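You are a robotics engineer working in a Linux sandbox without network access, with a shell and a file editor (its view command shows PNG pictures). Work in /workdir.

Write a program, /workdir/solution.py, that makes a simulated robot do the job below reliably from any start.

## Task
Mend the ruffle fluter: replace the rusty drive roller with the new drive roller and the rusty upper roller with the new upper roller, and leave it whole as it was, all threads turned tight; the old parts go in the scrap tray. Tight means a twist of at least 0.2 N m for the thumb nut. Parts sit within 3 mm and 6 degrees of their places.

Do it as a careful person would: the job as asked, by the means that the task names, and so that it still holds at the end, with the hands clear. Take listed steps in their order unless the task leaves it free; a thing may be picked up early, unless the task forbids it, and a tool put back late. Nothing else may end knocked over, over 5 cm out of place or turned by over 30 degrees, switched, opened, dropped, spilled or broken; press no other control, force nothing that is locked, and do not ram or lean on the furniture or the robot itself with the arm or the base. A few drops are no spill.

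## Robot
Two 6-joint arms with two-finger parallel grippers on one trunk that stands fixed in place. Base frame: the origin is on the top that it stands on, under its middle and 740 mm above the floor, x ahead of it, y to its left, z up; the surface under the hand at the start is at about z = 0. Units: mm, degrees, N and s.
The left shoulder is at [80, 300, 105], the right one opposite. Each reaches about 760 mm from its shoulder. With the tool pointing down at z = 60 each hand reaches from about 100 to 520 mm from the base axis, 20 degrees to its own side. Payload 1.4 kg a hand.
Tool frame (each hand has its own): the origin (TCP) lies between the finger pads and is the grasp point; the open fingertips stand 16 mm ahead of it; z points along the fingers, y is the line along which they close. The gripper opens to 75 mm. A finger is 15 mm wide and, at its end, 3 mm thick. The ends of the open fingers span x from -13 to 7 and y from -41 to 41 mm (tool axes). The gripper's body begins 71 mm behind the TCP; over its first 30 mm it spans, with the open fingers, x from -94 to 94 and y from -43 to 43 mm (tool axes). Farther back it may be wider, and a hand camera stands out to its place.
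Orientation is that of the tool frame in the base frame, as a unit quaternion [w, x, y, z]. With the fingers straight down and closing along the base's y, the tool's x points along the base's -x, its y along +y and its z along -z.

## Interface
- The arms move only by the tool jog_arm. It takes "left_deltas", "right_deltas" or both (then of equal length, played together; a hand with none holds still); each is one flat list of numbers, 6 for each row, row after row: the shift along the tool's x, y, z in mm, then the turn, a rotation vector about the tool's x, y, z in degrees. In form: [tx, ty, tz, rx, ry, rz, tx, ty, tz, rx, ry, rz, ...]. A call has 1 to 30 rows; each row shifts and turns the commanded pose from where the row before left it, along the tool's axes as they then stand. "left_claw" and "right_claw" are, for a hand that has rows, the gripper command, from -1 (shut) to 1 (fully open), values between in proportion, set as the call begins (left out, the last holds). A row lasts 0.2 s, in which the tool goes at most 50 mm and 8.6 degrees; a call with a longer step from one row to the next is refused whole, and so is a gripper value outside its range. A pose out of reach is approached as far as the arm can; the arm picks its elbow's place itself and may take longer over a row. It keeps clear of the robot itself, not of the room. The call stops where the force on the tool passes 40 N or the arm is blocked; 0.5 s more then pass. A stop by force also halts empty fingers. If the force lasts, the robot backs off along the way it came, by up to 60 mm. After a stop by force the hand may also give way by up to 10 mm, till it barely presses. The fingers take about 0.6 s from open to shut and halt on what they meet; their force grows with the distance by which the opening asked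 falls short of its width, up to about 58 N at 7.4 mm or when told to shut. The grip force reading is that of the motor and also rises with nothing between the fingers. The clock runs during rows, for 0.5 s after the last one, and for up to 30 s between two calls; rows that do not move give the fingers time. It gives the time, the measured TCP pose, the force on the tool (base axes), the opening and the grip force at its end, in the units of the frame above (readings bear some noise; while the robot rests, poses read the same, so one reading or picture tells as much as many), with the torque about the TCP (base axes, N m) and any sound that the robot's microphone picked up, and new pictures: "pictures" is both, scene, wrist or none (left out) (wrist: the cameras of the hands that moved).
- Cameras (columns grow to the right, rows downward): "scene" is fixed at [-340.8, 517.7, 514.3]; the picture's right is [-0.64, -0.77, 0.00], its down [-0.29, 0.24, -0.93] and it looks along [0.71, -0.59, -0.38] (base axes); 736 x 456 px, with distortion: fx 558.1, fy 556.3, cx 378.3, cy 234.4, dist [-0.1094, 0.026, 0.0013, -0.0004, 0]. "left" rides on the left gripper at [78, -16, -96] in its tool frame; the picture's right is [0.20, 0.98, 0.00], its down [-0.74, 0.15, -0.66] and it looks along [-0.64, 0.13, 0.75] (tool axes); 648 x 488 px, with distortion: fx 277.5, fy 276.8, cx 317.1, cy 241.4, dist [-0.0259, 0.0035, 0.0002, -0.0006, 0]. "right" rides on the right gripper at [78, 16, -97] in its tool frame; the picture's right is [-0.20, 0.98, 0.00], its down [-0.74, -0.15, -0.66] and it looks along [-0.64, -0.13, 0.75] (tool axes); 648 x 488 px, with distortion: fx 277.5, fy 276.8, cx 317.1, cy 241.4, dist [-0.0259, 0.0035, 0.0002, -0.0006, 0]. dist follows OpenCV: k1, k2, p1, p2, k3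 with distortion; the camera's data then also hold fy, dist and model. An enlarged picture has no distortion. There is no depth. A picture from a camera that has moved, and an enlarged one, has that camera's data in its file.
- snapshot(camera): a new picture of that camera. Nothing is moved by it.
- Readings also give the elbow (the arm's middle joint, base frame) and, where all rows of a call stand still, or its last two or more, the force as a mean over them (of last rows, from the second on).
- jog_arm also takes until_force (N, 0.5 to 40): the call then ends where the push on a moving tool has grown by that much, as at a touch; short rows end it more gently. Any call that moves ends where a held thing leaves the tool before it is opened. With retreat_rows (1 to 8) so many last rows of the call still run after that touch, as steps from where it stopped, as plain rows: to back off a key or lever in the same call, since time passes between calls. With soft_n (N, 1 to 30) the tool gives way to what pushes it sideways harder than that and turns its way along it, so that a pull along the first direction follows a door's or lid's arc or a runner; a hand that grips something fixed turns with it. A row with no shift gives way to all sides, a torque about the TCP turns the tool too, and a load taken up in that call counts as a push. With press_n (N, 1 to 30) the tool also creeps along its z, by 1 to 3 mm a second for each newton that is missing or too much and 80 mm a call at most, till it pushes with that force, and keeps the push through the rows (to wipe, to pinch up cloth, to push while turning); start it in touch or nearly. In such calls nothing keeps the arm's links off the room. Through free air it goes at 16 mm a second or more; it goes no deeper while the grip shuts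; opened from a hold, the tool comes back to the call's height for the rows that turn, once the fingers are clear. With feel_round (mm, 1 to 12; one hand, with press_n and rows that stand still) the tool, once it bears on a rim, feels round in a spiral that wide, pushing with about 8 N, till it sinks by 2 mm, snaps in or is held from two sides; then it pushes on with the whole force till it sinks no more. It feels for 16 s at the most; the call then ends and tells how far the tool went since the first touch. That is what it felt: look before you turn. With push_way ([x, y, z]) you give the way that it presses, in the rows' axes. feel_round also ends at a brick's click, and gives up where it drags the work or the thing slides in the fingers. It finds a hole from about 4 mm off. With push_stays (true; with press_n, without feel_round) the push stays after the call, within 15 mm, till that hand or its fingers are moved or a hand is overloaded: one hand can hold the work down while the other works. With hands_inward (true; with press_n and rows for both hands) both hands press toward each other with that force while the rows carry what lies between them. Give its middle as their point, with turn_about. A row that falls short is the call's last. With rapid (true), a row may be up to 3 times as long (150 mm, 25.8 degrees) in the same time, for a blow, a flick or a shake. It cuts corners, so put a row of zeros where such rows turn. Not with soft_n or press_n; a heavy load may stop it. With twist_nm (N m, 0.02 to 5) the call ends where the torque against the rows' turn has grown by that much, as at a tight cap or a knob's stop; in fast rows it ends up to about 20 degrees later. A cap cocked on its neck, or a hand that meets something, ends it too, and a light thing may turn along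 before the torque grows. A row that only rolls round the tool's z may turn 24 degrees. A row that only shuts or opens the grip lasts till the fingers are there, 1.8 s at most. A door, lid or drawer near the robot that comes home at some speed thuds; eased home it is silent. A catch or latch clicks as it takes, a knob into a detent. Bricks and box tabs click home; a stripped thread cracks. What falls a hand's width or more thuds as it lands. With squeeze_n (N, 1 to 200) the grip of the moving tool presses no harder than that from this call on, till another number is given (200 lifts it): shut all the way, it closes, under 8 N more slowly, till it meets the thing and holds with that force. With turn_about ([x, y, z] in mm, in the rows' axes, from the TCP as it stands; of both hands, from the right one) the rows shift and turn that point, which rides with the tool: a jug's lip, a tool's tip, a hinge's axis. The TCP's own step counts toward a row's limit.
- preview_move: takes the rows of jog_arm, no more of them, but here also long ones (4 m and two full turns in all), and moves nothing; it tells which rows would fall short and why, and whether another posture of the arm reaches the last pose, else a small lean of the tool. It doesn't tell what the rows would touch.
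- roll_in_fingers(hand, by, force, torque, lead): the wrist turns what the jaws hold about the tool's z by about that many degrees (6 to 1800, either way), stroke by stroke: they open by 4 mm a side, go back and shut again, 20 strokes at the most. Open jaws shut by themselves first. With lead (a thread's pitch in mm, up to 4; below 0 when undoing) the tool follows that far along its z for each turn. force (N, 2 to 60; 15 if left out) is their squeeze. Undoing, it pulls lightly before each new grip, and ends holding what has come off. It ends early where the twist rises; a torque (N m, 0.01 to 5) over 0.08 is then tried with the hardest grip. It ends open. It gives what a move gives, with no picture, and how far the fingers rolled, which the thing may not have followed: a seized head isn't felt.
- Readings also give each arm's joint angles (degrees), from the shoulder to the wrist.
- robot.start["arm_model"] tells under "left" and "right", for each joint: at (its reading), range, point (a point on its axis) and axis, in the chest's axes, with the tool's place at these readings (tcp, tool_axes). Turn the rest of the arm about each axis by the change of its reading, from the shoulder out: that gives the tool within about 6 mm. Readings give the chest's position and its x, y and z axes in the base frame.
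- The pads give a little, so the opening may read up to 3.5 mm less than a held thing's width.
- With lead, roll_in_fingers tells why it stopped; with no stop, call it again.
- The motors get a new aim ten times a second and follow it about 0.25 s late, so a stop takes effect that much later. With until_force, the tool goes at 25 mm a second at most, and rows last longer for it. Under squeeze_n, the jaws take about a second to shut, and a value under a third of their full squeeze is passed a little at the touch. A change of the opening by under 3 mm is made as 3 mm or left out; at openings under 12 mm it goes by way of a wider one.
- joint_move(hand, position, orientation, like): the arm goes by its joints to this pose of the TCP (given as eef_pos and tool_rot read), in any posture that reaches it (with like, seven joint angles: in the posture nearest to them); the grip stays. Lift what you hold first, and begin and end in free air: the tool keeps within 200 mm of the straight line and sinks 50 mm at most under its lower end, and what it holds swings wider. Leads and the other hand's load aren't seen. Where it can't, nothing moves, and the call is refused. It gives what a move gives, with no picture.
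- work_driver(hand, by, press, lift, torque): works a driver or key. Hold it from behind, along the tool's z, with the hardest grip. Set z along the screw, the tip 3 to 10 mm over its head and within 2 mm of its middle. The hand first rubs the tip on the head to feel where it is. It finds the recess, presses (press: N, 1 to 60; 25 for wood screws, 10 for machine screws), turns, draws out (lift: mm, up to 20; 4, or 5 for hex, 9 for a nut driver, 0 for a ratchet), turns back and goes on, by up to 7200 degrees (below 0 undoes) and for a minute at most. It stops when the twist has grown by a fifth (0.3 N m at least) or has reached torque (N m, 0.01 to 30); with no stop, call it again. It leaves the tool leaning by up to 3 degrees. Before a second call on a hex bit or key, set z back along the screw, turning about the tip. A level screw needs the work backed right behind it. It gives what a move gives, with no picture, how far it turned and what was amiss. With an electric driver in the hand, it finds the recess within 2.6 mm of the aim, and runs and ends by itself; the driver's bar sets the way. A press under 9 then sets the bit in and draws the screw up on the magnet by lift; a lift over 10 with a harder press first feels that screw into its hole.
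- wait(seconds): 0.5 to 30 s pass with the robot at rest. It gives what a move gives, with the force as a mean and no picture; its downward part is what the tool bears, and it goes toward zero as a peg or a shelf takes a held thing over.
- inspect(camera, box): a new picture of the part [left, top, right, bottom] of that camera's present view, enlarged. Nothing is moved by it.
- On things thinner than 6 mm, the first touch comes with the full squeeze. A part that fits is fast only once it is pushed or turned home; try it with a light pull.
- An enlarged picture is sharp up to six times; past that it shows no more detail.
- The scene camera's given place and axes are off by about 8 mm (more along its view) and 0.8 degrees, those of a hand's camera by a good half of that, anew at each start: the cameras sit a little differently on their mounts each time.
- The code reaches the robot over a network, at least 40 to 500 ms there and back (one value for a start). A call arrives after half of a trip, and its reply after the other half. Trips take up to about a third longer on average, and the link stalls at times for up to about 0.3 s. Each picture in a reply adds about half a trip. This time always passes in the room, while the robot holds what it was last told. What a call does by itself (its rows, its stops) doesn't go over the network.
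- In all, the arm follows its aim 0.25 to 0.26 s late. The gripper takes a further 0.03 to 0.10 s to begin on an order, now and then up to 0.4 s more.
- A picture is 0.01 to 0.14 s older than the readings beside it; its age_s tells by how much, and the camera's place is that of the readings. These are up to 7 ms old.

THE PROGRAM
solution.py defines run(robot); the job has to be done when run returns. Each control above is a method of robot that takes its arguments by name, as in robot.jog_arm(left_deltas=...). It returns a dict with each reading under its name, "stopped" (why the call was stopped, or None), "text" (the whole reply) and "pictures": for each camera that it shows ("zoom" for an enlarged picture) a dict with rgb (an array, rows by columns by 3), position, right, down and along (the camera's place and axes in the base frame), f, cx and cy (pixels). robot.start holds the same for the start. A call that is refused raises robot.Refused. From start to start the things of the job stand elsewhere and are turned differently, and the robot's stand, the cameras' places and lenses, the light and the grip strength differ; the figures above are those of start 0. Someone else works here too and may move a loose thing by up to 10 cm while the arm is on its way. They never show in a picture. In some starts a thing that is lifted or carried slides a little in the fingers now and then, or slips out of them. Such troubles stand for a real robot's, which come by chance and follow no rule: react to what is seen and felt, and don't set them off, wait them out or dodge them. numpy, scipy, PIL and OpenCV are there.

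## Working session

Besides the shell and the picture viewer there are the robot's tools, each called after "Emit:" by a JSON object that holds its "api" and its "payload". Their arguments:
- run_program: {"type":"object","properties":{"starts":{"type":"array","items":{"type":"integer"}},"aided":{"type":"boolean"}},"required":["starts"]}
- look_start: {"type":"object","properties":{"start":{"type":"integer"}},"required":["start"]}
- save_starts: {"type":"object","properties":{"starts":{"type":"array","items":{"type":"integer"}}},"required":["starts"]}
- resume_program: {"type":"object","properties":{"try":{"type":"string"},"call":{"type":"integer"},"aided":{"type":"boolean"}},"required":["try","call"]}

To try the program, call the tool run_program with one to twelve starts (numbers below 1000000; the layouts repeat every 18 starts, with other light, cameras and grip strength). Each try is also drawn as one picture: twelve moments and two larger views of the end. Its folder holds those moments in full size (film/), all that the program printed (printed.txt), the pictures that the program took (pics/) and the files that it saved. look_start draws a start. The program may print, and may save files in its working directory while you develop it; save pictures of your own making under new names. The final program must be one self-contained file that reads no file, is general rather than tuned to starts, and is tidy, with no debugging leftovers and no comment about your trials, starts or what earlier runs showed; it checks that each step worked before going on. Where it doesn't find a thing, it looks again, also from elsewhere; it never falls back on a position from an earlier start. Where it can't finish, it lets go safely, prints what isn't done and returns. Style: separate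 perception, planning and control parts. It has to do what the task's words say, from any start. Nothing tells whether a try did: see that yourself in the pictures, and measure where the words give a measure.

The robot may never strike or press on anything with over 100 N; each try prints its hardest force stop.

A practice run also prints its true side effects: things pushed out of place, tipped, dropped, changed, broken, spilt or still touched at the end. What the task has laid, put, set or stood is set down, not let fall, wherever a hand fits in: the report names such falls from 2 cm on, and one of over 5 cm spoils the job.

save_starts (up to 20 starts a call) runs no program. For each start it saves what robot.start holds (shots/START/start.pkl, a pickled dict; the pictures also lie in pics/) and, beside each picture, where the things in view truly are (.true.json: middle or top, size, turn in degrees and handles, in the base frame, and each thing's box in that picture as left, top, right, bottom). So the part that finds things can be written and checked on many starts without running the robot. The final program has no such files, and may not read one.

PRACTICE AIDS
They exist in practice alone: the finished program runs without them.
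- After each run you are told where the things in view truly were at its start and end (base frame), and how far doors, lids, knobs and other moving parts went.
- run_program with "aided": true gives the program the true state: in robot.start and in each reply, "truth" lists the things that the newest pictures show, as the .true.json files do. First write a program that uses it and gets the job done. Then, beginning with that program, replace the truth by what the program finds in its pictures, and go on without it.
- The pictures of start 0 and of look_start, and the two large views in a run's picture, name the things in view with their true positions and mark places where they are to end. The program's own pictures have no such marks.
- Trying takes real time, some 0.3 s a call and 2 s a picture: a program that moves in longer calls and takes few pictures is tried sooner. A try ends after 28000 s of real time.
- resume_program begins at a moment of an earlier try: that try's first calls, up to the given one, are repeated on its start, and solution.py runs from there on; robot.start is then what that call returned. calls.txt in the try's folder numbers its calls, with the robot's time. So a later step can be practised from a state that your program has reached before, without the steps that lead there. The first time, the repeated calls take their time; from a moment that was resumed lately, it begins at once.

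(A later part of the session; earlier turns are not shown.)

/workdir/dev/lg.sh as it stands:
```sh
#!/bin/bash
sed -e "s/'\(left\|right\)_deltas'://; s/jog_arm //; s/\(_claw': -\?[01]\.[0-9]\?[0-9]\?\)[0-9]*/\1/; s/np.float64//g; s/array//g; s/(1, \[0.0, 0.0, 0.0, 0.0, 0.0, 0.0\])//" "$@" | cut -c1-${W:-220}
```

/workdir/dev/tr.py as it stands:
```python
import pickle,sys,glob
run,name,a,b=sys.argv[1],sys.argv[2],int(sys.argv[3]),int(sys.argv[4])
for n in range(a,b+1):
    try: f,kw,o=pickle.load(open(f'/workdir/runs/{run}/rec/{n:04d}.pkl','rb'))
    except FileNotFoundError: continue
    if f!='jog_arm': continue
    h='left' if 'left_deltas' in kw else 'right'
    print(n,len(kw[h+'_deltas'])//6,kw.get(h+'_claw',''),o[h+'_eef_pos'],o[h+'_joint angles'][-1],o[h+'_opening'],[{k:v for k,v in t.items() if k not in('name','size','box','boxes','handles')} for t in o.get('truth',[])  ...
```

```bash
cd /workdir && W=170 dev/lg.sh runs/018_start6/log.txt | awk '/CHECKPOINT 8 /{p=1} /CHECKPOINT 10 /{p=0} p' | grep -v "regrip\|_claw': 0.18" | head -130
```

```text
CHECKPOINT 8 call 291
> fit yoke
>> reach_for yoke [0.0, 0.0, 89.0, 0.0, 0.0, 0.0]
>>>> withdraw left
  #292 t560.9 { (22, [363.0, 217.8, -98.4, -13.8, 7.0, -89.2])} -> p[264.1, 395.1, 181.7] F[2.3, 1.2, 1.5] M[0.0, -0.05, -0.01] op46.5 g0.0  
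  #293 t562.1 {'right_claw': -0.04,  } -> p[267.2, -401.6, 182.4] F[-1.9, 1.0, -1.1] M[0.09, 0.0, 0.03] op35.4 g0.1  
  #294 t568.9 { (30, [-236.2, 391.1, 143.7, -14.0, -6.3, -90.9])} -> p[190.1, 1.3, 71.3] F[-0.8, 1.2, 1.9] M[-0.15, 0.0, -0.06] op35.4 g0.0  
  fit75 score 0.93 n200 f424 d[ 0.3  3.8  2.5  1.1 -0.4 -0.1] sd[0.1 0.2 0.4 0.2 0.2 0.1] 0.1s
  = spot yoke True [-121.8, -0.4, 0.0, 0.1, -0.0, -0.3]  err[-1.9, -0.5, 0.0] tilt0 
  #296 t571.0 { (4, [6.5, -4.2, 42.5, 0.5, -1.1, 1.8])} -> p[192.3, 2.2, 26.3] F[-0.3, 0.8, 1.5] M[-0.12, 0.0, 0.01] op35.4 g0.1  
  fit76 score 0.96 n202 f355 d[-0.2  0.6 -0.7  0.1 -0.1 -0. ] sd[0.1 0.1 0.3 0.2 0.2 0.1] 0.1s
  = spot yoke True [-122.0, -0.3, -0.1, 0.2, -0.1, -0.3]  err[-2.1, -0.3, -0.1] tilt0 
  #298 t572.5 { (1, [-1.2, 1.6, -0.2, 0.0, -0.1, -0.4])} -> p[191.8, 2.4, 26.3] F[0.0, 1.0, 1.6] M[-0.06, 0.0, 0.02] op35.4 g0.1  
  #299 t573.5 { (1, [-1.4, 0.0, -0.0, -0.0, -0.2, -0.3])} -> p[191.4, 2.4, 25.1] F[-1.0, -4.6, 0.7] M[0.01, -0.04, 0.01] op35.4 g0.0  
  #300 t574.5 { (1, [-1.7, -0.3, -1.2, 0.0, -0.3, -0.3])} -> p[191.9, 3.4, 25.1] F[-0.2, -1.5, 1.4] M[-0.04, -0.02, -0.02] op35.4 g0.1  
>> close_on right yoke
  #301 t575.7 {'right_claw': -1.0,  } -> p[191.5, 3.6, 25.2] F[-0.2, -0.9, 0.4] M[-0.06, 0.06, 0.01] op15.6 g60.0  
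>> lift right yoke 20
  #302 t577.0 { (3, [-4.1, -0.1, -27.1, 0.4, -0.4, -0.0])} -> p[191.1, 1.7, 41.5] F[0.6, 0.3, -3.4] M[0.05, -0.06, -0.01] op15.6 g60.3  
  fit77 score 0.92 n110 f357 d[ 0.4  0.4 -0.2 -0.3 -0.2 -0.1] sd[0.3 0.2 0.5 0.4 0.4 0.2] 0.0s
  = gauge yoke True [-121.0, -1.3, 16.3, -0.9, 0.2, -0.4]  err[-3.0, -0.1, 0.3] tilt1 grip [2.2, -0.8, 23.2, 122.0, -122.1, -11.1]
>> seat right yoke [0.0, 0.0, 89.0, 0.0, 0.0, 0.0] 2.0
>>> carry right yoke [0.0, 0.0, 120.0, 0.0, 0.0, 0.0]
  #304 t580.8 { (12, [-13.6, -120.8, -90.5, -0.4, 0.3, -0.3])} -> p[312.0, 1.4, 145.8] F[-1.5, -1.1, -0.7] M[-0.08, 0.02, -0.02] op15.6 g60.3  
  fit78 score 0.89 n234 f278 d[-1.7 -3.7 -2.  -0.5  0.6 -0.3] sd[0.1 0.6 0.4 0.1 0.1 0.1] 0.2s
  fit79 score 0.92 n111 f357 d[ 0.2  0.1 -0.2  0.2 -0.2 -0.1] sd[0.3 0.2 0.5 0.4 0.4 0.2] 0.0s
  = gauge yoke True [1.5, 3.1, 121.6, 0.6, -1.0, 0.2]  err[0.2, 0.0, -0.4] tilt0 grip [2.1, -1.0, 23.3, 122.3, -122.2, -11.1]
  #307 t582.9 { (1, [3.9, 0.6, 7.8, -0.7, 0.5, 0.4])} -> p[312.0, -0.8, 138.3] F[0.6, 0.5, 1.3] M[-0.11, 0.02, -0.06] op15.6 g59.9  
  #308 t583.9 { (1, [0.0, 0.5, 1.5, -0.2, 0.2, 0.0])} -> p[311.3, -0.5, 134.8] F[0.7, 1.8, -0.2] M[-0.06, 0.02, 0.02] op15.6 g59.7  
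  #309 t584.9 { (1, [-0.3, -0.1, -1.8, -0.0, -0.2, 0.0])} -> p[311.7, -0.9, 134.7] F[-2.1, 0.1, -2.3] M[0.0, -0.05, -0.04] op15.6 g60.0  
  #310 t585.8 { (1, [-0.7, 0.3, -1.8, 0.1, -0.1, 0.0])} -> p[312.0, -0.3, 136.0] F[-3.9, -4.4, -4.4] M[0.04, -0.04, -0.01] op15.6 g59.5  
  #311 t586.8 { (1, [0.3, 0.6, -0.5, -0.0, -0.0, 0.0])} -> p[312.0, -0.4, 136.1] F[-2.9, -2.7, -2.9] M[0.0, -0.08, 0.03] op15.6 g60.3  
  #312 t588.4 { (4, [1.4, 0.1, 7.3, 0.7, -0.6, -0.0])} -> p[311.4, -0.7, 123.6] F[4.1, 4.8, 2.1] M[-0.1, 0.05, -0.02] op15.6 g60.2  
  #313 t590.0 { (4, [1.6, -0.2, 12.3, 0.5, 0.5, -0.6])} -> p[310.7, 0.5, 113.7] F[5.2, 5.7, 2.1] M[-0.12, 0.09, 0.0] op15.6 g60.1  
  = seat yoke None [-0.9, 0.9, 89.3, 0.1, -0.1, 0.2]  err[-1.0, 0.9, -0.7] tilt1 grip [2.1, -1.0, 23.3, 122.3, -122.2, -11.1]
>> let_go right yoke 43
  #314 t590.9 { (1, [-0.0, 1.3, 1.1, -0.7, 0.3, 0.5])} -> p[310.2, 0.6, 113.6] F[2.5, 2.3, 0.0] M[-0.01, 0.05, 0.04] op15.6 g59.9  
  #315 t592.1 {'right_claw': -0.09,  } -> p[310.6, 0.3, 113.5] F[0.8, 0.7, 0.3] M[0.01, 0.0, 0.03] op34.5 g0.0  
  #316 t593.5 { (3, [-5.9, 1.5, -40.2, -0.5, 0.6, 0.1])} -> p[309.9, -1.0, 159.4] F[-3.7, -4.7, -3.9] M[0.1, -0.04, 0.01] op34.5 g0.0  
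  fit80 score 0.86 n493 f278 d[-0.9  0.1  0.2 -0.1  0.3  0.3] sd[0.1 0.3 0.3 0.1 0.1 0.1] 0.8s
  fit81 score 0.92 n195 f435 d[ 0.8  0.4 -0.5  0.5 -0.7  0.1] sd[0.1 0.2 0.4 0.2 0.3 0.1] 0.1s
  = spot yoke True [0.7, 0.3, 88.5, 0.5, -0.7, 0.1]  err[-0.4, 0.2, -0.5] tilt0 
CHECKPOINT 9 call 318
> fit left thumb nut
>> reach_for left thumb nut [-21.0, 74.0, 95.0, 0.0, 0.0, 0.0]
>>>> withdraw right
  #319 t600.3 { (21, [360.3, -241.6, -77.2, 15.1, 9.0, 89.5])} -> p[263.7, -398.0, 181.8] F[3.0, -1.3, 2.6] M[0.03, -0.03, 0.07] op34.5 g0.0  
  #320 t601.2 {'left_claw': 0.21,  } -> p[263.0, 395.1, 181.5] F[1.0, 0.9, 0.7] M[-0.06, -0.03, 0.0] op46.5 g0.0  
  #321 t606.9 { (24, [-33.0, -278.3, 109.1, 3.2, 2.7, 45.1])} -> p[190.8, 133.3, 83.0] F[-1.3, 0.2, 3.0] M[0.09, 0.12, 0.04] op46.5 g0.1  
  fit82 score 0.95 n60 f926 d[ 0.7  1.5  0.  -0.  -0.   0. ] sd[0.5 0.3 0.9 0.3 0.3 3. ] 0.1s
  = spot left thumb nut True [-119.2, 133.9, -0.0, -0.0, -0.0, -0.0]  err[0.8, 0.9, -0.0] tilt0 
  #323 t609.0 { (4, [2.5, 3.4, 44.3, 1.0, -0.1, 0.6])} -> p[193.1, 136.4, 38.3] F[0.2, -1.9, 2.4] M[0.09, 0.03, 0.05] op46.5 g0.1  
  fit83 score 1.00 n66 f875 d[-1.6 -0.7 -0.2  0.   0.  -0.1] sd[0.5 0.4 0.6 0.3 0.3 1.1] 0.1s
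  = spot left thumb nut True [-120.2, 133.4, -0.0, -0.0, -0.0, -0.0]  err[-0.2, 0.4, -0.0] tilt0 
  #325 t610.4 { (1, [0.7, -2.7, 0.0, -0.0, 0.2, 0.1])} -> p[191.7, 136.0, 37.2] F[-0.3, 0.5, 0.4] M[0.05, -0.03, -0.02] op46.5 g0.1  
  #326 t611.4 { (1, [0.3, -2.1, -0.9, -0.0, -0.2, -0.0])} -> p[190.6, 135.2, 37.2] F[-0.5, 3.2, -0.1] M[0.02, -0.01, -0.05] op46.5 g0.1  
>> close_on left left thumb nut
  #327 t612.6 {'left_claw': -1.0,  } -> p[190.4, 135.0, 37.2] F[0.2, -0.4, 0.7] M[0.02, -0.02, -0.01] op24.6 g59.5  
>> lift left left thumb nut 20
  #328 t614.0 { (3, [-3.0, -1.0, -26.0, 0.0, -0.8, 0.4])} -> p[190.0, 134.8, 56.3] F[-1.7, 2.0, -3.8] M[-0.04, -0.06, -0.01] op24.6 g59.9  
  fit84 score 0.97 n34 f918 d[ 1.2 -0.4  0.3 -1.4 -1.5 -0. ] sd[0.6 0.4 1.  0.8 0.9 0.6] 0.0s
  = gauge left thumb nut True [-119.5, 133.1, 18.7, -1.5, -1.7, -0.1]  err[-1.0, 0.5, -0.3] tilt2 grip [1.0, -0.4, 37.5, -69.3, -165.4, 0.6]
>> seat left left thumb nut [-21.0, 74.0, 101.0, 0.0, 0.0, -0.0] 2.5
>>> carry left left thumb nut [-21.0, 74.0, 120.0, 0.0, 0.0, -0.0]
  #330 t617.6 { (12, [-117.1, 32.1, -90.3, 0.3, 2.2, 0.1])} -> p[291.3, 74.0, 158.7] F[-2.5, -0.5, -0.1] M[-0.03, -0.03, 0.06] op24.6 g60.0  
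  fit85 score 0.83 n620 f278 d[ 2.1  0.8 -0.4  0.  -0.1  0.1] sd[0.1 0.1 0.3 0.1 0.1 0.1] 1.2s
  fit86 score 0.91 n35 f924 d[ 0.3  0.5  0.3 -0.3 -0.6 -0. ] sd[0.6 0.4 1.  0.9 0.9 0.6] 0.0s
  = gauge left thumb nut True [-22.0, 72.0, 121.4, -0.9, -1.2, -0.4]  err[-1.3, 0.3, -0.6] tilt1 grip [1.1, 0.2, 37.2, 69.5, 166.0, -0.5]
  #333 t620.6 { (1, [0.2, 2.7, 13.0, 0.2, 1.2, -0.5])} -> p[294.1, 74.1, 149.8] F[-0.6, -1.4, 0.3] M[0.07, 0.0, 0.01] op24.6 g60.1  
  #334 t621.6 { (1, [1.9, -0.2, 0.7, 0.1, 0.4, -0.1])} -> p[292.8, 75.9, 147.3] F[2.2, -2.3, 1.8] M[0.08, 0.09, -0.03] op24.6 g59.5  
  #335 t622.6 { (1, [-0.0, -0.5, -1.6, -0.0, -0.1, -0.0])} -> p[292.3, 76.2, 147.4] F[-1.8, 2.5, -1.9] M[0.04, -0.02, 0.04] op24.6 g60.3  
  #336 t623.6 { (1, [-0.5, -0.4, -1.5, -0.1, -0.3, -0.0])} -> p[292.5, 75.3, 147.2] F[-2.5, 2.2, -2.5] M[0.02, 0.04, 0.01] op24.6 g60.3  
  #337 t624.6 { (1, [0.2, -0.2, -1.7, -0.0, -0.1, -0.1])} -> p[293.1, 75.1, 148.0] F[-6.1, 4.7, -5.1] M[-0.01, -0.03, -0.02] op24.6 g60.0  
  #338 t626.2 { (4, [0.1, -0.5, 9.8, -0.2, -0.9, -0.2])} -> p[293.1, 73.8, 143.5] F[5.6, -3.7, 6.3] M[0.02, 0.08, -0.04] op24.6 g59.9  
  #339 t629.6 { (13, [0.1, -2.7, 0.7, -0.3, 0.0, 0.3])} -> p[292.2, 73.9, 143.7] F[0.0, 2.3, 2.0] M[-0.12, -0.04, -0.06] op24.6 g59.8  
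  #340 t631.0 { (3, [-0.3, 3.3, 9.9, 0.6, 1.3, -0.6])} -> p[293.1, 74.4, 143.1] F[1.4, -2.0, 9.3] M[0.12, -0.02, -0.07] op24.6 g60.2  
  #341 t634.4 { (13, [0.3, -6.0, -9.3, -0.1, -1.2, 0.6])} -> p[291.7, 73.7, 143.3] F[0.0, 2.2, 1.9] M[-0.06, -0.02, -0.04] op24.6 g60.1  
  #342 t635.8 { (3, [-0.2, 4.7, 9.4, -0.0, 1.2, -0.2])} -> p[292.1, 73.8, 142.9] F[1.6, -1.0, 8.8] M[0.05, 0.0, -0.05] op24.6 g60.4  
  #343 t637.0 { (2, [0.7, 0.7, -23.3, 0.1, -0.0, 0.1])} -> p[293.0, 74.8, 150.7] F[-4.7, 4.8, -4.5] M[0.01, -0.08, 0.0] op24.6 g59.6  
  fit87 score 0.84 n606 f278 d[-1.1  0.9 -0.5  0.2  0.2 -0.1] sd[0.1 0.1 0.2 0.1 0.1 0.1] 1.0s
  fit88 score 0.97 n35 f918 d[ 0.1  0.  -0.1 -0.  -0.  -0. ] sd[0.6 0.4 1.  0.9 0.9 0.6] 0.0s
  = gauge left thumb nut True [-19.2, 72.7, 114.0, -0.3, -0.4, 0.2]  err[-1.4, 0.8, -0.0] tilt1 grip [1.1, 0.3, 37.3, 69.5, 166.0, -0.5]
  #346 t639.9 { (1, [4.3, -0.6, 4.7, 0.1, 1.1, 0.5])} -> p[290.9, 75.4, 148.3] F[-0.1, -0.2, 0.1] M[0.04, -0.06, 0.0] op24.6 g59.8  
  #347 t641.5 { (4, [-3.3, 1.4, 6.6, -0.1, -2.2, 0.0])} -> p[291.5, 75.7, 138.1] F[3.8, -4.8, 1.9] M[0.28, 0.03, 0.0] op24.6 g59.6  
  = seat left thumb nut None [-21.3, 74.1, 101.0, 0.2, 0.4, -0.1]  err[-0.2, 0.0, 0.0] tilt0 grip [1.1, 0.3, 37.3, 69.5, 166.0, -0.5]
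>> screw_down left left thumb nut
  #348 t643.7 {'rapid': True, 'twist_nm': 0.25,  (7, [-1.0, -3.3, 5.8, -0.2, 1.2, 90.7])} -> p[290.2, 73.9, 136.3] F[4.0, -4.1, 5.4] M[0.12, -0.06, 0.08] op24.6 g59.5  
  #350 t648.1 {'rapid': True,  (12, [2.5, 1.5, -6.9, 1.1, -3.9, -181.3])} -> p[289.0, 74.7, 138.9] F[4.0, -3.8, 3.5] M[-0.01, 0.13, -0.08] op44.7 g0.0  
  fit89 score 0.80 n371 f278 d[ 2.   1.2 -1.2  0.1 -0.2  0. ] sd[0.2 0.3 0.4 0.1 0.1 0.1] 0.7s
  fit90 score 0.77 n65 f982 d[-0.2  0.  -0.1 -0.  -0.1  0. ] sd[0.2 0.3 0.4 0.2 0.2 0.2] 0.1s
  = spot left thumb nut True [-21.1, 74.0, 100.7, -0.0, -0.0, -0.1]  err[-0.1, 0.0, -0.3] tilt0 
  #353 t651.0 {'left_claw': -1.0,  } -> p[288.5, 75.1, 138.7] F[3.2, -2.7, 1.0] M[0.07, 0.15, -0.03] op24.6 g59.5  
  #354 t654.4 {'rapid': True, 'twist_nm': 0.25,  (13, [-0.3, -3.8, 8.1, -1.3, 1.5, 181.1])} -> p[290.6, 74.5, 136.0] F[3.5, -3.4, 4.0] M[0.05, 0.09, 0.08] op24.6 g60.0  
  #356 t658.8 {'rapid': True,  (12, [2.9, 2.2, -6.3, 1.0, -3.7, -181.1])} -> p[289.3, 76.1, 137.5] F[0.5, -1.3, 0.0] M[-0.06, 0.03, -0.06] op44.7 g0.1  
  #357 t660.5 {'left_claw': -1.0,  } -> p[289.7, 76.5, 137.7] F[2.2, -1.6, 0.4] M[0.05, 0.0, 0.0] op24.6 g59.7  
  #358 t664.2 {'rapid': True, 'twist_nm': 0.25,  (13, [2.1, -2.0, 7.0, -1.7, 1.9, 181.0])} -> p[289.7, 73.3, 135.7] F[3.9, -4.2, 6.4] M[0.17, 0.31, 0.06] op24.6 g60.0  
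  #360 t668.8 {'rapid': True,  (12, [5.6, 0.5, -6.5, 1.5, -2.7, -181.1])} -> p[289.7, 75.6, 136.7] F[5.9, -4.1, 3.0] M[-0.04, 0.15, -0.05] op44.7 g0.0  
  #361 t670.0 {'left_claw': -1.0,  } -> p[289.4, 76.1, 136.7] F[1.0, -1.7, 0.5] M[0.09, 0.09, -0.03] op24.6 g60.1  
  #362 t673.8 {'rapid': True, 'twist_nm': 0.25,  (13, [1.8, -2.4, 7.1, -1.5, 1.8, 181.2])} -> p[290.0, 73.7, 134.6] F[5.1, -5.6, 5.7] M[0.26, 0.38, 0.08] op24.6 g60.7  
  #364 t678.1 {'rapid': True,  (12, [5.1, 0.9, -6.4, 1.4, -2.8, -181.1])} -> p[289.2, 76.3, 136.4] F[0.1, -0.9, -0.7] M[-0.08, 0.06, -0.05] op44.7 g0.0  
  #365 t679.8 {'left_claw': -1.0,  } -> p[289.4, 76.3, 136.4] F[2.1, -2.4, 1.5] M[0.14, 0.18, -0.05] op24.6 g59.9  
  #366 t683.2 {'rapid': True, 'twist_nm': 0.25,  (13, [1.4, -3.1, 7.1, -1.3, 1.7, 181.2])} -> p[289.5, 73.3, 134.0] F[6.0, -6.2, 7.4] M[0.29, 0.44, 0.08] op24.6 g60.7  
  #368 t687.6 {'rapid': True,  (12, [5.6, 0.6, -6.5, 1.4, -2.7, -181.1])} -> p[289.7, 76.6, 136.3] F[4.6, -3.0, 1.4] M[-0.04, 0.09, -0.05] op44.7 g0.1  
  fit91 score 0.87 n363 f278 d[-0.  -0.2 -0.3  0.  -0.1 -0.1] sd[0.2 0.3 0.5 0.1 0.1 0.1] 0.7s
  fit92 score 0.80 n64 f965 d[-0.2 -0.  -0.   0.  -0.1  0. ] sd[0.2 0.3 0.4 0.2 0.2 0.2] 0.1s
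  = spot left thumb nut True [-21.2, 74.0, 98.7, -0.0, -0.1, -0.1]  err[-0.3, 0.0, -0.3] tilt0 
  #371 t690.5 {'left_claw': -1.0,  } -> p[289.9, 76.4, 136.2] F[1.8, -2.4, 1.4] M[0.14, 0.03, -0.02] op24.6 g59.8  
  #372 t694.0 {'rapid': True, 'twist_nm': 0.25,  (13, [1.7, -3.5, 7.3, -1.3, 1.5, 181.2])} -> p[289.8, 73.6, 133.5] F[0.8, -0.3, 4.3] M[-0.15, -0.13, 0.08] op24.6 g59.1  
  #374 t698.3 {'rapid': True,  (12, [5.8, 0.7, -6.2, 1.4, -2.6, -181.1])} -> p[288.5, 75.7, 134.2] F[5.1, -3.7, 3.3] M[0.02, 0.13, -0.06] op44.7 g0.1  
  #375 t700.4 {'left_claw': -1.0,  } -> p[288.8, 75.6, 134.1] F[1.8, -2.2, 1.2] M[0.1, 0.06, -0.09] op24.6 g60.1  
  #376 t703.8 {'rapid': True, 'twist_nm': 0.25,  (13, [0.9, -3.7, 6.5, -1.3, 1.5, 181.1])} -> p[290.2, 74.0, 132.0] F[5.1, -5.3, 5.0] M[0.15, 0.11, 0.09] op24.6 g59.6  
  #378 t708.2 {'rapid': True,  (12, [3.0, 2.0, -6.1, 1.1, -3.6, -181.1])} -> p[289.2, 76.0, 134.3] F[4.9, -4.0, 2.8] M[0.07, 0.08, -0.08] op44.7 g0.0  
  #379 t709.4 {'left_claw': -1.0,  } -> p[289.0, 76.0, 134.2] F[3.6, -2.6, -0.1] M[0.11, 0.14, -0.08] op24.6 g59.9  
  #380 t713.6 {'rapid': True, 'twist_nm': 0.25,  (13, [2.2, -2.6, 6.6, -1.6, 1.9, 181.2])} -> p[290.0, 73.9, 131.9] F[3.7, -4.8, 4.1] M[-0.05, 0.02, 0.1] op24.6 g60.7  
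  #382 t718.0 {'rapid': True,  (12, [5.4, 1.1, -6.1, 1.3, -2.8, -181.1])} -> p[287.9, 76.2, 134.1] F[6.7, -3.7, 2.4] M[-0.04, 0.05, -0.08] op44.7 g0.1  
  #383 t719.7 {'left_claw': -1.0,  } -> p[289.0, 75.8, 134.1] F[2.9, -3.2, 1.4] M[0.06, 0.05, -0.02] op24.6 g60.1  
  #384 t723.5 {'rapid': True, 'twist_nm': 0.25,  (13, [1.5, -3.4, 6.6, -1.5, 1.8, 181.2])} -> p[289.7, 73.9, 131.8] F[3.9, -4.3, 6.9] M[0.36, 0.42, 0.07] op24.6 g59.4  
  #386 t727.8 {'rapid': True,  (12, [2.9, 2.2, -5.9, 1.1, -3.6, -181.1])} -> p[288.0, 74.4, 134.0] F[5.0, -4.4, 2.4] M[0.09, 0.05, -0.07] op44.7 g0.1  
  fit93 score 0.88 n370 f278 d[ 0.6  0.   0.6 -0.1 -0.1  0.1] sd[0.2 0.3 0.4 0.1 0.1 0.1] 0.6s
  fit94 score 0.95 n66 f972 d[-0.2 -0.1 -0.1  0.  -0.1  0. ] sd[0.2 0.3 0.4 0.2 0.2 0.2] 0.0s
  = spot left thumb nut True [-21.4, 74.0, 96.7, 0.0, -0.1, -0.1]  err[-0.4, -0.0, -0.3] tilt0 
  #389 t730.4 { (1, [-2.9, -0.2, -0.2, 0.1, -0.1, -0.3])} -> p[289.8, 76.6, 133.5] F[2.0, -0.7, 0.3] M[0.02, 0.09, -0.04] op44.7 g0.0  
  #390 t732.1 {'left_claw': -1.0,  } -> p[290.2, 76.8, 133.5] F[1.0, -1.1, -0.2] M[0.05, 0.1, -0.04] op24.6 g60.1  
  #391 t735.9 {'rapid': True, 'twist_nm': 0.25,  (13, [3.8, -2.2, 6.7, -1.5, 1.8, 181.4])} -> p[289.4, 72.9, 131.1] F[4.2, -4.4, 6.2] M[0.22, 0.35, 0.1] op24.6 g60.2  
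  #393 t740.2 {'rapid': True,  (12, [5.6, 0.6, -6.3, 1.5, -2.6, -181.1])} -> p[289.5, 76.0, 132.8] F[6.6, -3.9, 2.6] M[0.01, 0.14, -0.07] op44.7 g0.1  
  #394 t741.9 {'left_claw': -1.0,  } -> p[290.1, 76.7, 132.8] F[2.6, -1.7, 0.5] M[0.09, 0.09, -0.04] op24.6 g59.8  
  #395 t745.3 {'rapid': True, 'twist_nm': 0.25,  (13, [1.6, -2.8, 6.6, -1.3, 1.6, 181.2])} -> p[289.4, 73.4, 130.6] F[0.6, -2.1, 3.3] M[0.14, 0.27, 0.12] op24.6 g59.9  
  #397 t749.9 {'rapid': True,  (13, [5.4, 1.6, -6.2, 1.3, -2.7, -181.1])} -> p[289.1, 76.4, 131.8] F[1.9, -0.8, 0.4] M[-0.06, 0.06, -0.09] op44.7 g0.0  
  #398 t751.0 {'left_claw': -1.0,  } -> p[289.3, 76.4, 131.7] F[0.1, -0.9, -0.4] M[0.08, -0.03, 0.0] op24.6 g59.9  
  #399 t754.5 {'rapid': True, 'twist_nm': 0.25,  (13, [1.2, -3.5, 6.4, -1.3, 1.5, 181.0])} -> p[289.6, 73.6, 129.6] F[1.5, -1.0, 1.3] M[0.15, 0.26, 0.09] op24.6 g60.6  
```

```bash
cd /workdir && for r in 018_start6 018_start4; do echo $r; W=170 dev/lg.sh runs/$r/log.txt | awk '/CHECKPOINT 9 /{p=1} p' | grep -B2 -A14 ">>> tighten" | grep -v "regrip"; done | cut -c1-200
```

```text
018_start6
  #402 t760.5 {'left_claw': -1.0,  } -> p[289.1, 75.7, 132.2] F[1.3, -2.2, 0.6] M[0.06, 0.06, 0.0] op24.6 g59.8  
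  #403 t763.9 {'rapid': True, 'twist_nm': 0.25,  (13, [1.9, -2.5, 6.8, -1.7, 1.9, 181.2])} -> p[290.4, 75.8, 131.5] F[-1.6, 1.1, 0.8] M[0.01, 0.14, -0.1] op24.6 g60.3 sto
>>> tighten left left thumb nut
  #404 t764.8 { (1, [0.0, 0.0, 0.0, 0.0, 0.0, 1.5])} -> p[289.9, 75.4, 131.5] F[-3.7, 4.6, 0.7] M[-0.1, -0.09, 0.12] op24.6 g60.5  
  #405 t765.8 { (1, [0.0, 0.0, 0.0, 0.0, 0.0, 1.5])} -> p[290.0, 75.1, 131.4] F[-1.1, 1.2, -0.4] M[-0.03, -0.11, 0.16] op24.6 g60.0  
  #406 t766.8 { (1, [0.0, 0.0, 0.0, 0.0, 0.0, 1.5])} -> p[289.9, 75.3, 131.4] F[0.9, -1.6, 1.0] M[-0.06, -0.2, 0.43] op24.6 g60.7  
  #407 t767.8 { (1, [0.0, 0.0, 0.0, 0.0, 0.0, 1.5])} -> p[290.0, 75.1, 131.4] F[0.4, -1.9, 1.4] M[-0.05, -0.45, 0.34] op24.6 g60.2  
  #408 t768.8 { (1, [0.0, 0.0, 0.0, 0.0, 0.0, 1.5])} -> p[289.9, 75.3, 131.3] F[-1.5, 0.6, 0.4] M[0.0, -0.27, 0.39] op24.6 g60.4  
  #409 t769.7 { (1, [0.0, 0.0, 0.0, 0.0, 0.0, 1.5])} -> p[290.1, 75.2, 131.3] F[0.3, -2.2, 1.3] M[0.0, -0.47, 0.43] op24.6 g59.8  
  #410 t770.7 { (1, [0.0, 0.0, 0.0, 0.0, 0.0, 1.5])} -> p[290.0, 75.3, 131.3] F[-0.8, -0.9, 0.8] M[-0.06, -0.31, 0.53] op24.6 g60.0  
>>> let_go left left thumb nut
  #411 t771.7 { (1, [-0.5, -0.5, -0.1, -0.0, 0.3, -4.5])} -> p[290.2, 75.3, 131.2] F[0.3, 0.6, -1.2] M[-0.1, -0.16, -0.05] op24.6 g59.9  
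  #412 t772.8 {'left_claw': 0.15,  } -> p[290.1, 75.2, 131.3] F[0.4, 0.2, 0.5] M[-0.03, 0.01, -0.06] op43.5 g0.1  
  #413 t774.4 { (4, [-1.4, -2.2, -50.1, -4.0, -5.4, 0.1])} -> p[291.1, 74.4, 176.1] F[0.4, 0.4, -2.2] M[-0.06, -0.02, -0.04] op43.5 g0.1  
  fit95 score 0.77 n624 f278 d[-0.7 -1.1  0.8 -0.3  0.1 -0.3] sd[0.1 0.2 0.3 0.1 0.1 0.1] 0.8s
  fit96 score 0.90 n60 f1121 d[-0.3  0.2  0.1 -0.1 -0.1  0. ] sd[0.4 0.5 0.8 0.7 0.6 0.5] 0.0s
  = spot left thumb nut True [-21.3, 74.2, 95.1, -0.1, -0.0, -0.0]  err[-0.3, 0.2, 0.1] tilt0 
--
  #484 t932.1 {'right_claw': -1.0,  } -> p[329.6, -72.2, 132.1] F[3.9, 2.7, 2.1] M[-0.22, 0.33, -0.06] op24.9 g59.9  
  #485 t936.3 {'rapid': True, 'twist_nm': 0.25,  (13, [20.1, -17.1, 2.1, 14.9, 2.2, 180.9])} -> p[333.7, -73.4, 130.8] F[-2.1, 0.9, -0.1] M[-0.34, 0.0, -0.11] op24.9 g59.
>>> tighten right right thumb nut
  #486 t937.3 { (1, [0.0, -0.0, 0.0, 0.1, -0.0, 1.5])} -> p[334.0, -73.6, 130.9] F[-0.1, -0.2, 0.6] M[-0.25, 0.06, 0.08] op24.9 g59.9  
  #487 t938.3 { (1, [0.0, -0.0, 0.0, 0.1, -0.0, 1.5])} -> p[334.0, -73.5, 131.0] F[4.3, 3.3, 3.5] M[-0.01, 0.08, 0.2] op24.9 g59.6  
  #488 t939.3 { (1, [0.0, -0.0, 0.0, 0.1, -0.0, 1.5])} -> p[334.2, -73.9, 130.7] F[-1.3, -2.2, -0.8] M[0.3, -0.01, 0.41] op24.9 g60.3  
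  #489 t940.2 { (1, [0.0, -0.0, 0.0, 0.1, -0.0, 1.5])} -> p[334.4, -74.1, 130.9] F[0.1, -0.8, -0.7] M[0.35, -0.13, 0.48] op24.9 g60.2  
  #490 t941.2 { (1, [0.0, -0.0, 0.0, 0.1, -0.0, 1.5])} -> p[334.3, -73.9, 130.8] F[2.7, -0.8, 1.0] M[0.44, -0.1, 0.41] op24.9 g60.1  
  #491 t942.2 { (1, [0.0, -0.0, 0.0, 0.1, -0.0, 1.5])} -> p[334.3, -73.9, 130.8] F[2.7, -0.6, 1.3] M[0.39, -0.08, 0.38] op24.9 g59.7  
  #492 t943.2 { (1, [0.0, -0.0, 0.0, 0.1, -0.0, 1.5])} -> p[334.3, -74.1, 130.7] F[-0.4, -1.6, -0.9] M[0.15, 0.0, 0.52] op24.9 g59.9  
>>> let_go right right thumb nut
  #493 t944.2 { (1, [-0.6, -0.5, 0.1, -0.2, 0.2, -4.5])} -> p[334.0, -73.9, 130.7] F[-4.1, -2.6, 0.5] M[-0.03, -0.13, -0.14] op24.9 g60.4  
  #494 t945.3 {'right_claw': 0.15,  } -> p[334.2, -74.0, 130.8] F[-3.0, -2.0, -1.6] M[0.02, -0.02, -0.09] op43.8 g0.1  
  #495 t946.7 { (3, [-2.0, -0.2, -50.9, -2.5, -3.9, 0.1])} -> p[334.9, -74.8, 173.5] F[1.0, 0.5, -2.4] M[0.03, -0.12, -0.05] op43.8 g0.0  
  fit108 score 0.69 n625 f278 d[ 0.4 -0.2  0.5  0.2  0.3 -0.4] sd[0.1 0.1 0.2 0.1 0.1 0.1] 1.0s
  fit109 score 0.79 n62 f1272 d[-0.7 -0.  -0.2 -0.  -0.2 -0. ] sd[0.6 0.3 0.7 0.6 0.7 0.5] 0.1s
  = spot right thumb nut True [20.4, -74.0, 94.8, -0.0, -0.2, -0.0]  err[-0.7, -0.0, -0.2] tilt0 
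018_start4
  #419 t859.4 {'left_claw': -1.0,  } -> p[288.6, 124.2, 131.7] F[5.0, -3.4, 2.5] M[0.08, 0.08, -0.08] op24.6 g52.3  
  #420 t863.8 {'rapid': True, 'twist_nm': 0.25,  (13, [11.1, -10.6, 5.4, 6.3, 2.4, 181.0])} -> p[288.7, 124.3, 131.0] F[-1.6, 1.1, -0.8] M[-0.08, 0.19, -0.02] op24.6 g52.
>>> tighten left left thumb nut
  #421 t864.9 { (1, [0.0, 0.0, 0.0, 0.0, 0.0, 1.5])} -> p[288.8, 124.2, 131.0] F[-0.1, 0.5, 0.6] M[0.09, -0.08, 0.1] op24.6 g52.0  
  #422 t866.0 { (1, [0.0, 0.0, 0.0, 0.0, 0.0, 1.5])} -> p[288.7, 124.2, 131.1] F[0.9, -2.4, 1.8] M[0.1, -0.21, 0.17] op24.6 g52.0  
  #423 t867.1 { (1, [0.0, 0.0, 0.0, 0.0, 0.0, 1.5])} -> p[288.5, 123.8, 131.0] F[-0.8, -2.5, 1.1] M[0.23, -0.43, 0.27] op24.6 g51.9  
  #424 t868.3 { (1, [0.0, 0.0, 0.0, 0.0, 0.0, 1.5])} -> p[288.1, 123.6, 130.8] F[-0.2, -0.8, 0.1] M[-0.06, -0.23, 0.34] op24.6 g52.1  
  #425 t869.4 { (1, [0.0, 0.0, 0.0, 0.0, 0.0, 1.5])} -> p[288.2, 123.8, 130.8] F[2.0, -2.7, 1.2] M[-0.12, -0.23, 0.49] op24.6 g52.7  
  #426 t870.6 { (1, [0.0, 0.0, 0.0, 0.0, 0.0, 1.5])} -> p[287.9, 123.7, 130.7] F[-4.4, 0.2, 0.1] M[0.3, -0.42, 0.53] op24.6 g52.0  
>>> let_go left left thumb nut
  #427 t871.7 { (1, [-0.3, -1.1, 0.2, -0.1, 0.0, -4.6])} -> p[288.3, 123.7, 130.7] F[0.4, 0.2, -0.2] M[-0.05, 0.02, -0.07] op24.6 g51.9  
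  #428 t873.0 {'left_claw': 0.15,  } -> p[287.8, 123.4, 130.7] F[-1.3, 0.0, 0.2] M[0.0, 0.0, -0.07] op43.7 g0.0  
  #429 t874.5 { (3, [-1.3, -1.7, -49.7, -1.2, -2.2, -0.2])} -> p[287.3, 122.9, 174.1] F[-0.7, 1.5, -3.6] M[-0.1, -0.05, -0.02] op43.7 g0.1  
  fit99 score 0.82 n553 f278 d[-0.2 -2.2  0.7 -0.3  0.1 -0.3] sd[0.1 0.2 0.4 0.1 0.1 0.1] 0.7s
  fit100 score 0.84 n58 f1112 d[-0.4  0.1  0.2 -0.  -0.1  0. ] sd[0.4 0.5 0.8 0.6 0.6 0.5] 0.1s
  = spot left thumb nut True [-21.4, 74.1, 95.1, -0.0, -0.1, -0.0]  err[-0.4, 0.1, 0.1] tilt0 
CHECKPOINT 10 call 431
--
  #504 t1045.5 {'right_claw': -1.0,  } -> p[325.9, -11.7, 131.7] F[3.5, 2.1, 0.6] M[-0.23, 0.19, -0.04] op24.9 g52.0  
  #505 t1047.3 {'rapid': True, 'twist_nm': 0.25,  (13, [13.3, -5.4, 2.5, 9.3, -1.4, 181.2])} -> p[330.0, -13.9, 130.8] F[3.1, 3.9, 2.7] M[0.0, 0.03, 0.0] op24.9 g52.5 sto
>>> tighten right right thumb nut
  #506 t1048.4 { (1, [0.1, -0.0, 0.0, 0.1, -0.0, 1.5])} -> p[329.9, -14.0, 130.9] F[4.0, 5.1, 4.9] M[-0.23, 0.28, 0.06] op24.9 g51.8  
  #507 t1049.6 { (1, [0.1, -0.0, 0.0, 0.1, -0.0, 1.5])} -> p[329.9, -14.0, 130.8] F[2.4, 3.0, 1.9] M[-0.31, 0.16, 0.07] op24.9 g51.6  
  #508 t1050.7 { (1, [0.1, -0.0, 0.0, 0.1, -0.0, 1.5])} -> p[330.0, -14.2, 130.6] F[-1.4, -3.1, 0.0] M[-0.22, 0.4, 0.23] op24.9 g52.4  
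  #509 t1051.8 { (1, [0.1, -0.0, 0.0, 0.1, -0.0, 1.5])} -> p[330.2, -14.4, 130.7] F[1.7, 0.5, 0.4] M[-0.31, 0.49, 0.3] op24.9 g52.5  
  #510 t1053.0 { (1, [0.1, -0.0, 0.0, 0.1, -0.0, 1.5])} -> p[330.1, -14.4, 130.6] F[-0.7, -2.6, -0.1] M[-0.41, 0.31, 0.44] op24.9 g51.9  
  #511 t1054.1 { (1, [0.1, -0.0, 0.0, 0.1, -0.0, 1.5])} -> p[330.2, -14.4, 130.8] F[3.5, 3.8, 3.0] M[-0.31, 0.21, 0.57] op24.9 g51.8  
>>> let_go right right thumb nut
  #512 t1055.2 { (1, [0.0, 0.1, -0.1, 0.0, -0.2, -3.9])} -> p[330.2, -14.2, 130.9] F[4.7, 7.8, 5.2] M[-0.44, 0.32, 0.15] op24.9 g51.8  
  #513 t1057.3 {'right_claw': 0.15,  } -> p[329.8, -14.1, 130.7] F[0.8, 0.2, 0.2] M[-0.01, -0.01, -0.03] op43.7 g0.0  
  #514 t1059.0 { (4, [-5.0, -0.2, -52.1, 5.4, -3.9, -1.7])} -> p[329.3, -14.5, 174.5] F[4.4, 4.1, 1.2] M[0.01, 0.0, 0.0] op43.7 g0.1  
  fit112 score 0.83 n715 f278 d[ 2.2 -0.6  0.8 -0.1 -0.3 -0.2] sd[0.1 0.2 0.3 0.1 0.1 0.1] 1.0s
  fit113 score 0.86 n64 f1298 d[ 0.2 -0.5 -0.1  0.2  0.   0. ] sd[0.3 0.6 0.8 0.7 0.6 0.5] 0.1s
  = spot right thumb nut True [21.2, -74.4, 94.9, 0.2, 0.0, 0.0]  err[0.2, -0.5, -0.1] tilt0 
CHECKPOINT 11 call 516
```

```bash
cd /workdir && python3 dev/tr.py 018_start6 nut 398 413 | cut -c1-150; python3 dev/tr.py 018_start6 nut 483 495 2| sed 's/{.centre.: .289[^}]*}//' | cut -c1-150;  python3 dev/tr.py 018_start4 nut 503 514 2| sed 's/{.centre.: .289[^}]*}//' | cut -c1-150; grep -h "#403 \|#485 " runs/018_start6/log.txt | cut -c150-600
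```

```text
398 1 -1.0 [289.3, 76.4, 131.7] 78.3 24.6 [{'centre': [289.0, 74.0, 113.0], 'yaw': 180.0, 'tilt': 0, 'foot_top_z': [96.0, 130.0]}]
399 13  [289.6, 73.6, 129.6] -85.8 24.6 [{'centre': [289.0, 74.0, 112.0], 'yaw': 0.0, 'tilt': 0, 'foot_top_z': [95.0, 129.0]}]
400 1 0.18666666666666676 [289.6, 73.6, 129.7] -85.8 44.7 [{'centre': [289.0, 74.0, 112.0], 'yaw': 0.0, 'tilt': 0, 'foot_top_z': [95.0, 129.0]}]
401 12  [289.6, 75.3, 132.4] 78.6 44.7 [{'centre': [289.0, 74.0, 112.0], 'yaw': 0.0, 'tilt': 0, 'foot_top_z': [95.0, 129.0]}]
402 1 -1.0 [289.1, 75.7, 132.2] 78.9 24.6 [{'centre': [289.0, 74.0, 112.0], 'yaw': 1.0, 'tilt': 0, 'foot_top_z': [95.0, 129.0]}]
403 13  [290.4, 75.8, 131.5] -25.6 24.6 [{'centre': [289.0, 74.0, 112.0], 'yaw': -115.0, 'tilt': 0, 'foot_top_z': [95.0, 129.0]}]
404 1  [289.9, 75.4, 131.5] -25.8 24.6 [{'centre': [289.0, 74.0, 112.0], 'yaw': -115.0, 'tilt': 0, 'foot_top_z': [95.0, 129.0]}]
405 1  [290.0, 75.1, 131.4] -25.9 24.6 [{'centre': [289.0, 74.0, 112.0], 'yaw': -115.0, 'tilt': 0, 'foot_top_z': [95.0, 129.0]}]
406 1  [289.9, 75.3, 131.4] -26.1 24.6 [{'centre': [289.0, 74.0, 112.0], 'yaw': -115.0, 'tilt': 0, 'foot_top_z': [95.0, 129.0]}]
407 1  [290.0, 75.1, 131.4] -27.1 24.6 [{'centre': [289.0, 74.0, 112.0], 'yaw': -116.0, 'tilt': 0, 'foot_top_z': [95.0, 129.0]}]
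408 1  [289.9, 75.3, 131.3] -28.3 24.6 [{'centre': [289.0, 74.0, 112.0], 'yaw': -117.0, 'tilt': 0, 'foot_top_z': [95.0, 129.0]}]
409 1  [290.1, 75.2, 131.3] -29.7 24.6 [{'centre': [289.0, 74.0, 112.0], 'yaw': -119.0, 'tilt': 0, 'foot_top_z': [95.0, 129.0]}]
410 1  [290.0, 75.3, 131.3] -30.9 24.6 [{'centre': [289.0, 74.0, 112.0], 'yaw': -120.0, 'tilt': 0, 'foot_top_z': [95.0, 129.0]}]
411 1  [290.2, 75.3, 131.2] -30.7 24.6 [{'centre': [289.0, 74.0, 112.0], 'yaw': -120.0, 'tilt': 0, 'foot_top_z': [95.0, 129.0]}]
412 1 0.15999999999999992 [290.1, 75.2, 131.3] -30.5 43.5 [{'centre': [289.0, 74.0, 112.0], 'yaw': -120.0, 'tilt': 0, 'foot_top_z': [95.0, 129.0]}]
413 4  [291.1, 74.4, 176.1] -30.0 43.5 [{'centre': [289.0, 74.0, 112.0], 'yaw': -120.0, 'tilt': 0, 'foot_top_z': [95.0, 129.0]}]
483 12  [331.7, -70.1, 132.4] -89.8 44.4 [, {'centre': [331.0, -74.0, 112.0], 'yaw': 3.0, 'tilt': 0, 'foot_top_z': [95.0, 129.0]}]
484 1 -1.0 [329.6, -72.2, 132.1] -89.7 24.9 [, {'centre': [331.0, -74.0, 112.0], 'yaw': 3.0, 'tilt': 0, 'foot_top_z': [95.0, 129.0]}]
485 13  [333.7, -73.4, 130.8] 18.9 24.9 [, {'centre': [331.0, -74.0, 112.0], 'yaw': -114.0, 'tilt': 0, 'foot_top_z': [95.0, 129.0]}]
486 1  [334.0, -73.6, 130.9] 19.1 24.9 [, {'centre': [331.0, -74.0, 112.0], 'yaw': -114.0, 'tilt': 0, 'foot_top_z': [95.0, 129.0]}]
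487 1  [334.0, -73.5, 131.0] 19.3 24.9 [, {'centre': [331.0, -74.0, 112.0], 'yaw': -114.0, 'tilt': 0, 'foot_top_z': [95.0, 129.0]}]
488 1  [334.2, -73.9, 130.7] 19.6 24.9 [, {'centre': [331.0, -74.0, 112.0], 'yaw': -114.0, 'tilt': 0, 'foot_top_z': [95.0, 129.0]}]
489 1  [334.4, -74.1, 130.9] 20.6 24.9 [, {'centre': [331.0, -74.0, 112.0], 'yaw': -115.0, 'tilt': 0, 'foot_top_z': [95.0, 129.0]}]
490 1  [334.3, -73.9, 130.8] 21.8 24.9 [, {'centre': [331.0, -74.0, 112.0], 'yaw': -116.0, 'tilt': 0, 'foot_top_z': [95.0, 129.0]}]
491 1  [334.3, -73.9, 130.8] 22.9 24.9 [, {'centre': [331.0, -74.0, 112.0], 'yaw': -118.0, 'tilt': 0, 'foot_top_z': [95.0, 129.0]}]
492 1  [334.3, -74.1, 130.7] 24.4 24.9 [, {'centre': [331.0, -74.0, 112.0], 'yaw': -119.0, 'tilt': 0, 'foot_top_z': [95.0, 129.0]}]
493 1  [334.0, -73.9, 130.7] 24.2 24.9 [, {'centre': [331.0, -74.0, 112.0], 'yaw': -119.0, 'tilt': 0, 'foot_top_z': [95.0, 129.0]}]
494 1 0.15999999999999992 [334.2, -74.0, 130.8] 24.2 43.8 [, {'centre': [331.0, -74.0, 112.0], 'yaw': -119.0, 'tilt': 0, 'foot_top_z': [95.0, 129.0]}]
495 3  [334.9, -74.8, 173.5] 23.6 43.8 [, {'centre': [331.0, -74.0, 112.0], 'yaw': -119.0, 'tilt': 0, 'foot_top_z': [95.0, 129.0]}]
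503 12  [326.2, -11.2, 132.8] -85.1 44.8 [, {'centre': [331.0, -24.0, 112.0], 'yaw': 1.0, 'tilt': 0, 'foot_top_z': [95.0, 129.0]}]
504 1 -1.0 [325.9, -11.7, 131.7] -85.1 24.9 [, {'centre': [331.0, -24.0, 112.0], 'yaw': 1.0, 'tilt': 0, 'foot_top_z': [95.0, 129.0]}]
505 13  [330.0, -13.9, 130.8] -51.0 24.9 [, {'centre': [331.0, -24.0, 112.0], 'yaw': -36.0, 'tilt': 0, 'foot_top_z': [95.0, 129.0]}]
506 1  [329.9, -14.0, 130.9] -50.0 24.9 [, {'centre': [331.0, -24.0, 112.0], 'yaw': -37.0, 'tilt': 0, 'foot_top_z': [95.0, 129.0]}]
507 1  [329.9, -14.0, 130.8] -49.1 24.9 [, {'centre': [331.0, -24.0, 112.0], 'yaw': -38.0, 'tilt': 0, 'foot_top_z': [95.0, 129.0]}]
508 1  [330.0, -14.2, 130.6] -48.4 24.9 [, {'centre': [331.0, -24.0, 112.0], 'yaw': -38.0, 'tilt': 0, 'foot_top_z': [95.0, 129.0]}]
509 1  [330.2, -14.4, 130.7] -47.6 24.9 [, {'centre': [331.0, -24.0, 112.0], 'yaw': -39.0, 'tilt': 0, 'foot_top_z': [95.0, 129.0]}]
510 1  [330.1, -14.4, 130.6] -47.2 24.9 [, {'centre': [331.0, -24.0, 112.0], 'yaw': -40.0, 'tilt': 0, 'foot_top_z': [95.0, 129.0]}]
511 1  [330.2, -14.4, 130.8] -46.2 24.9 [, {'centre': [331.0, -24.0, 112.0], 'yaw': -40.0, 'tilt': 0, 'foot_top_z': [95.0, 129.0]}]
512 1  [330.2, -14.2, 130.9] -47.2 24.9 [, {'centre': [331.0, -24.0, 112.0], 'yaw': -40.0, 'tilt': 0, 'foot_top_z': [95.0, 129.0]}]
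513 1 0.15999999999999992 [329.8, -14.1, 130.7] -47.7 43.7 [, {'centre': [331.0, -24.0, 112.0], 'yaw': -39.0, 'tilt': 0, 'foot_top_z': [95.0, 129.0]}]
514 4  [329.3, -14.5, 174.5] -46.9 43.7 [, {'centre': [331.0, -24.0, 112.0], 'yaw': -39.0, 'tilt': 0, 'foot_top_z': [95.0, 129.0]}]
, 0.8] M[0.01, 0.14, -0.1] op24.6 g60.3 stopped in row 9 (left hand): the torque grew by the amount asked; the commanded pose is now the measured one stopped in row 9 (left hand): the torque grew by the amount asked; the commanded pose is now the measured one
 0.9, -0.1] M[-0.34, 0.0, -0.11] op24.9 g59.6 stopped in row 9 (right hand): the torque grew by the amount asked; the commanded pose is now the measured one stopped in row 9 (right hand): the torque grew by the amount asked; the commanded pose is now the measured one
```

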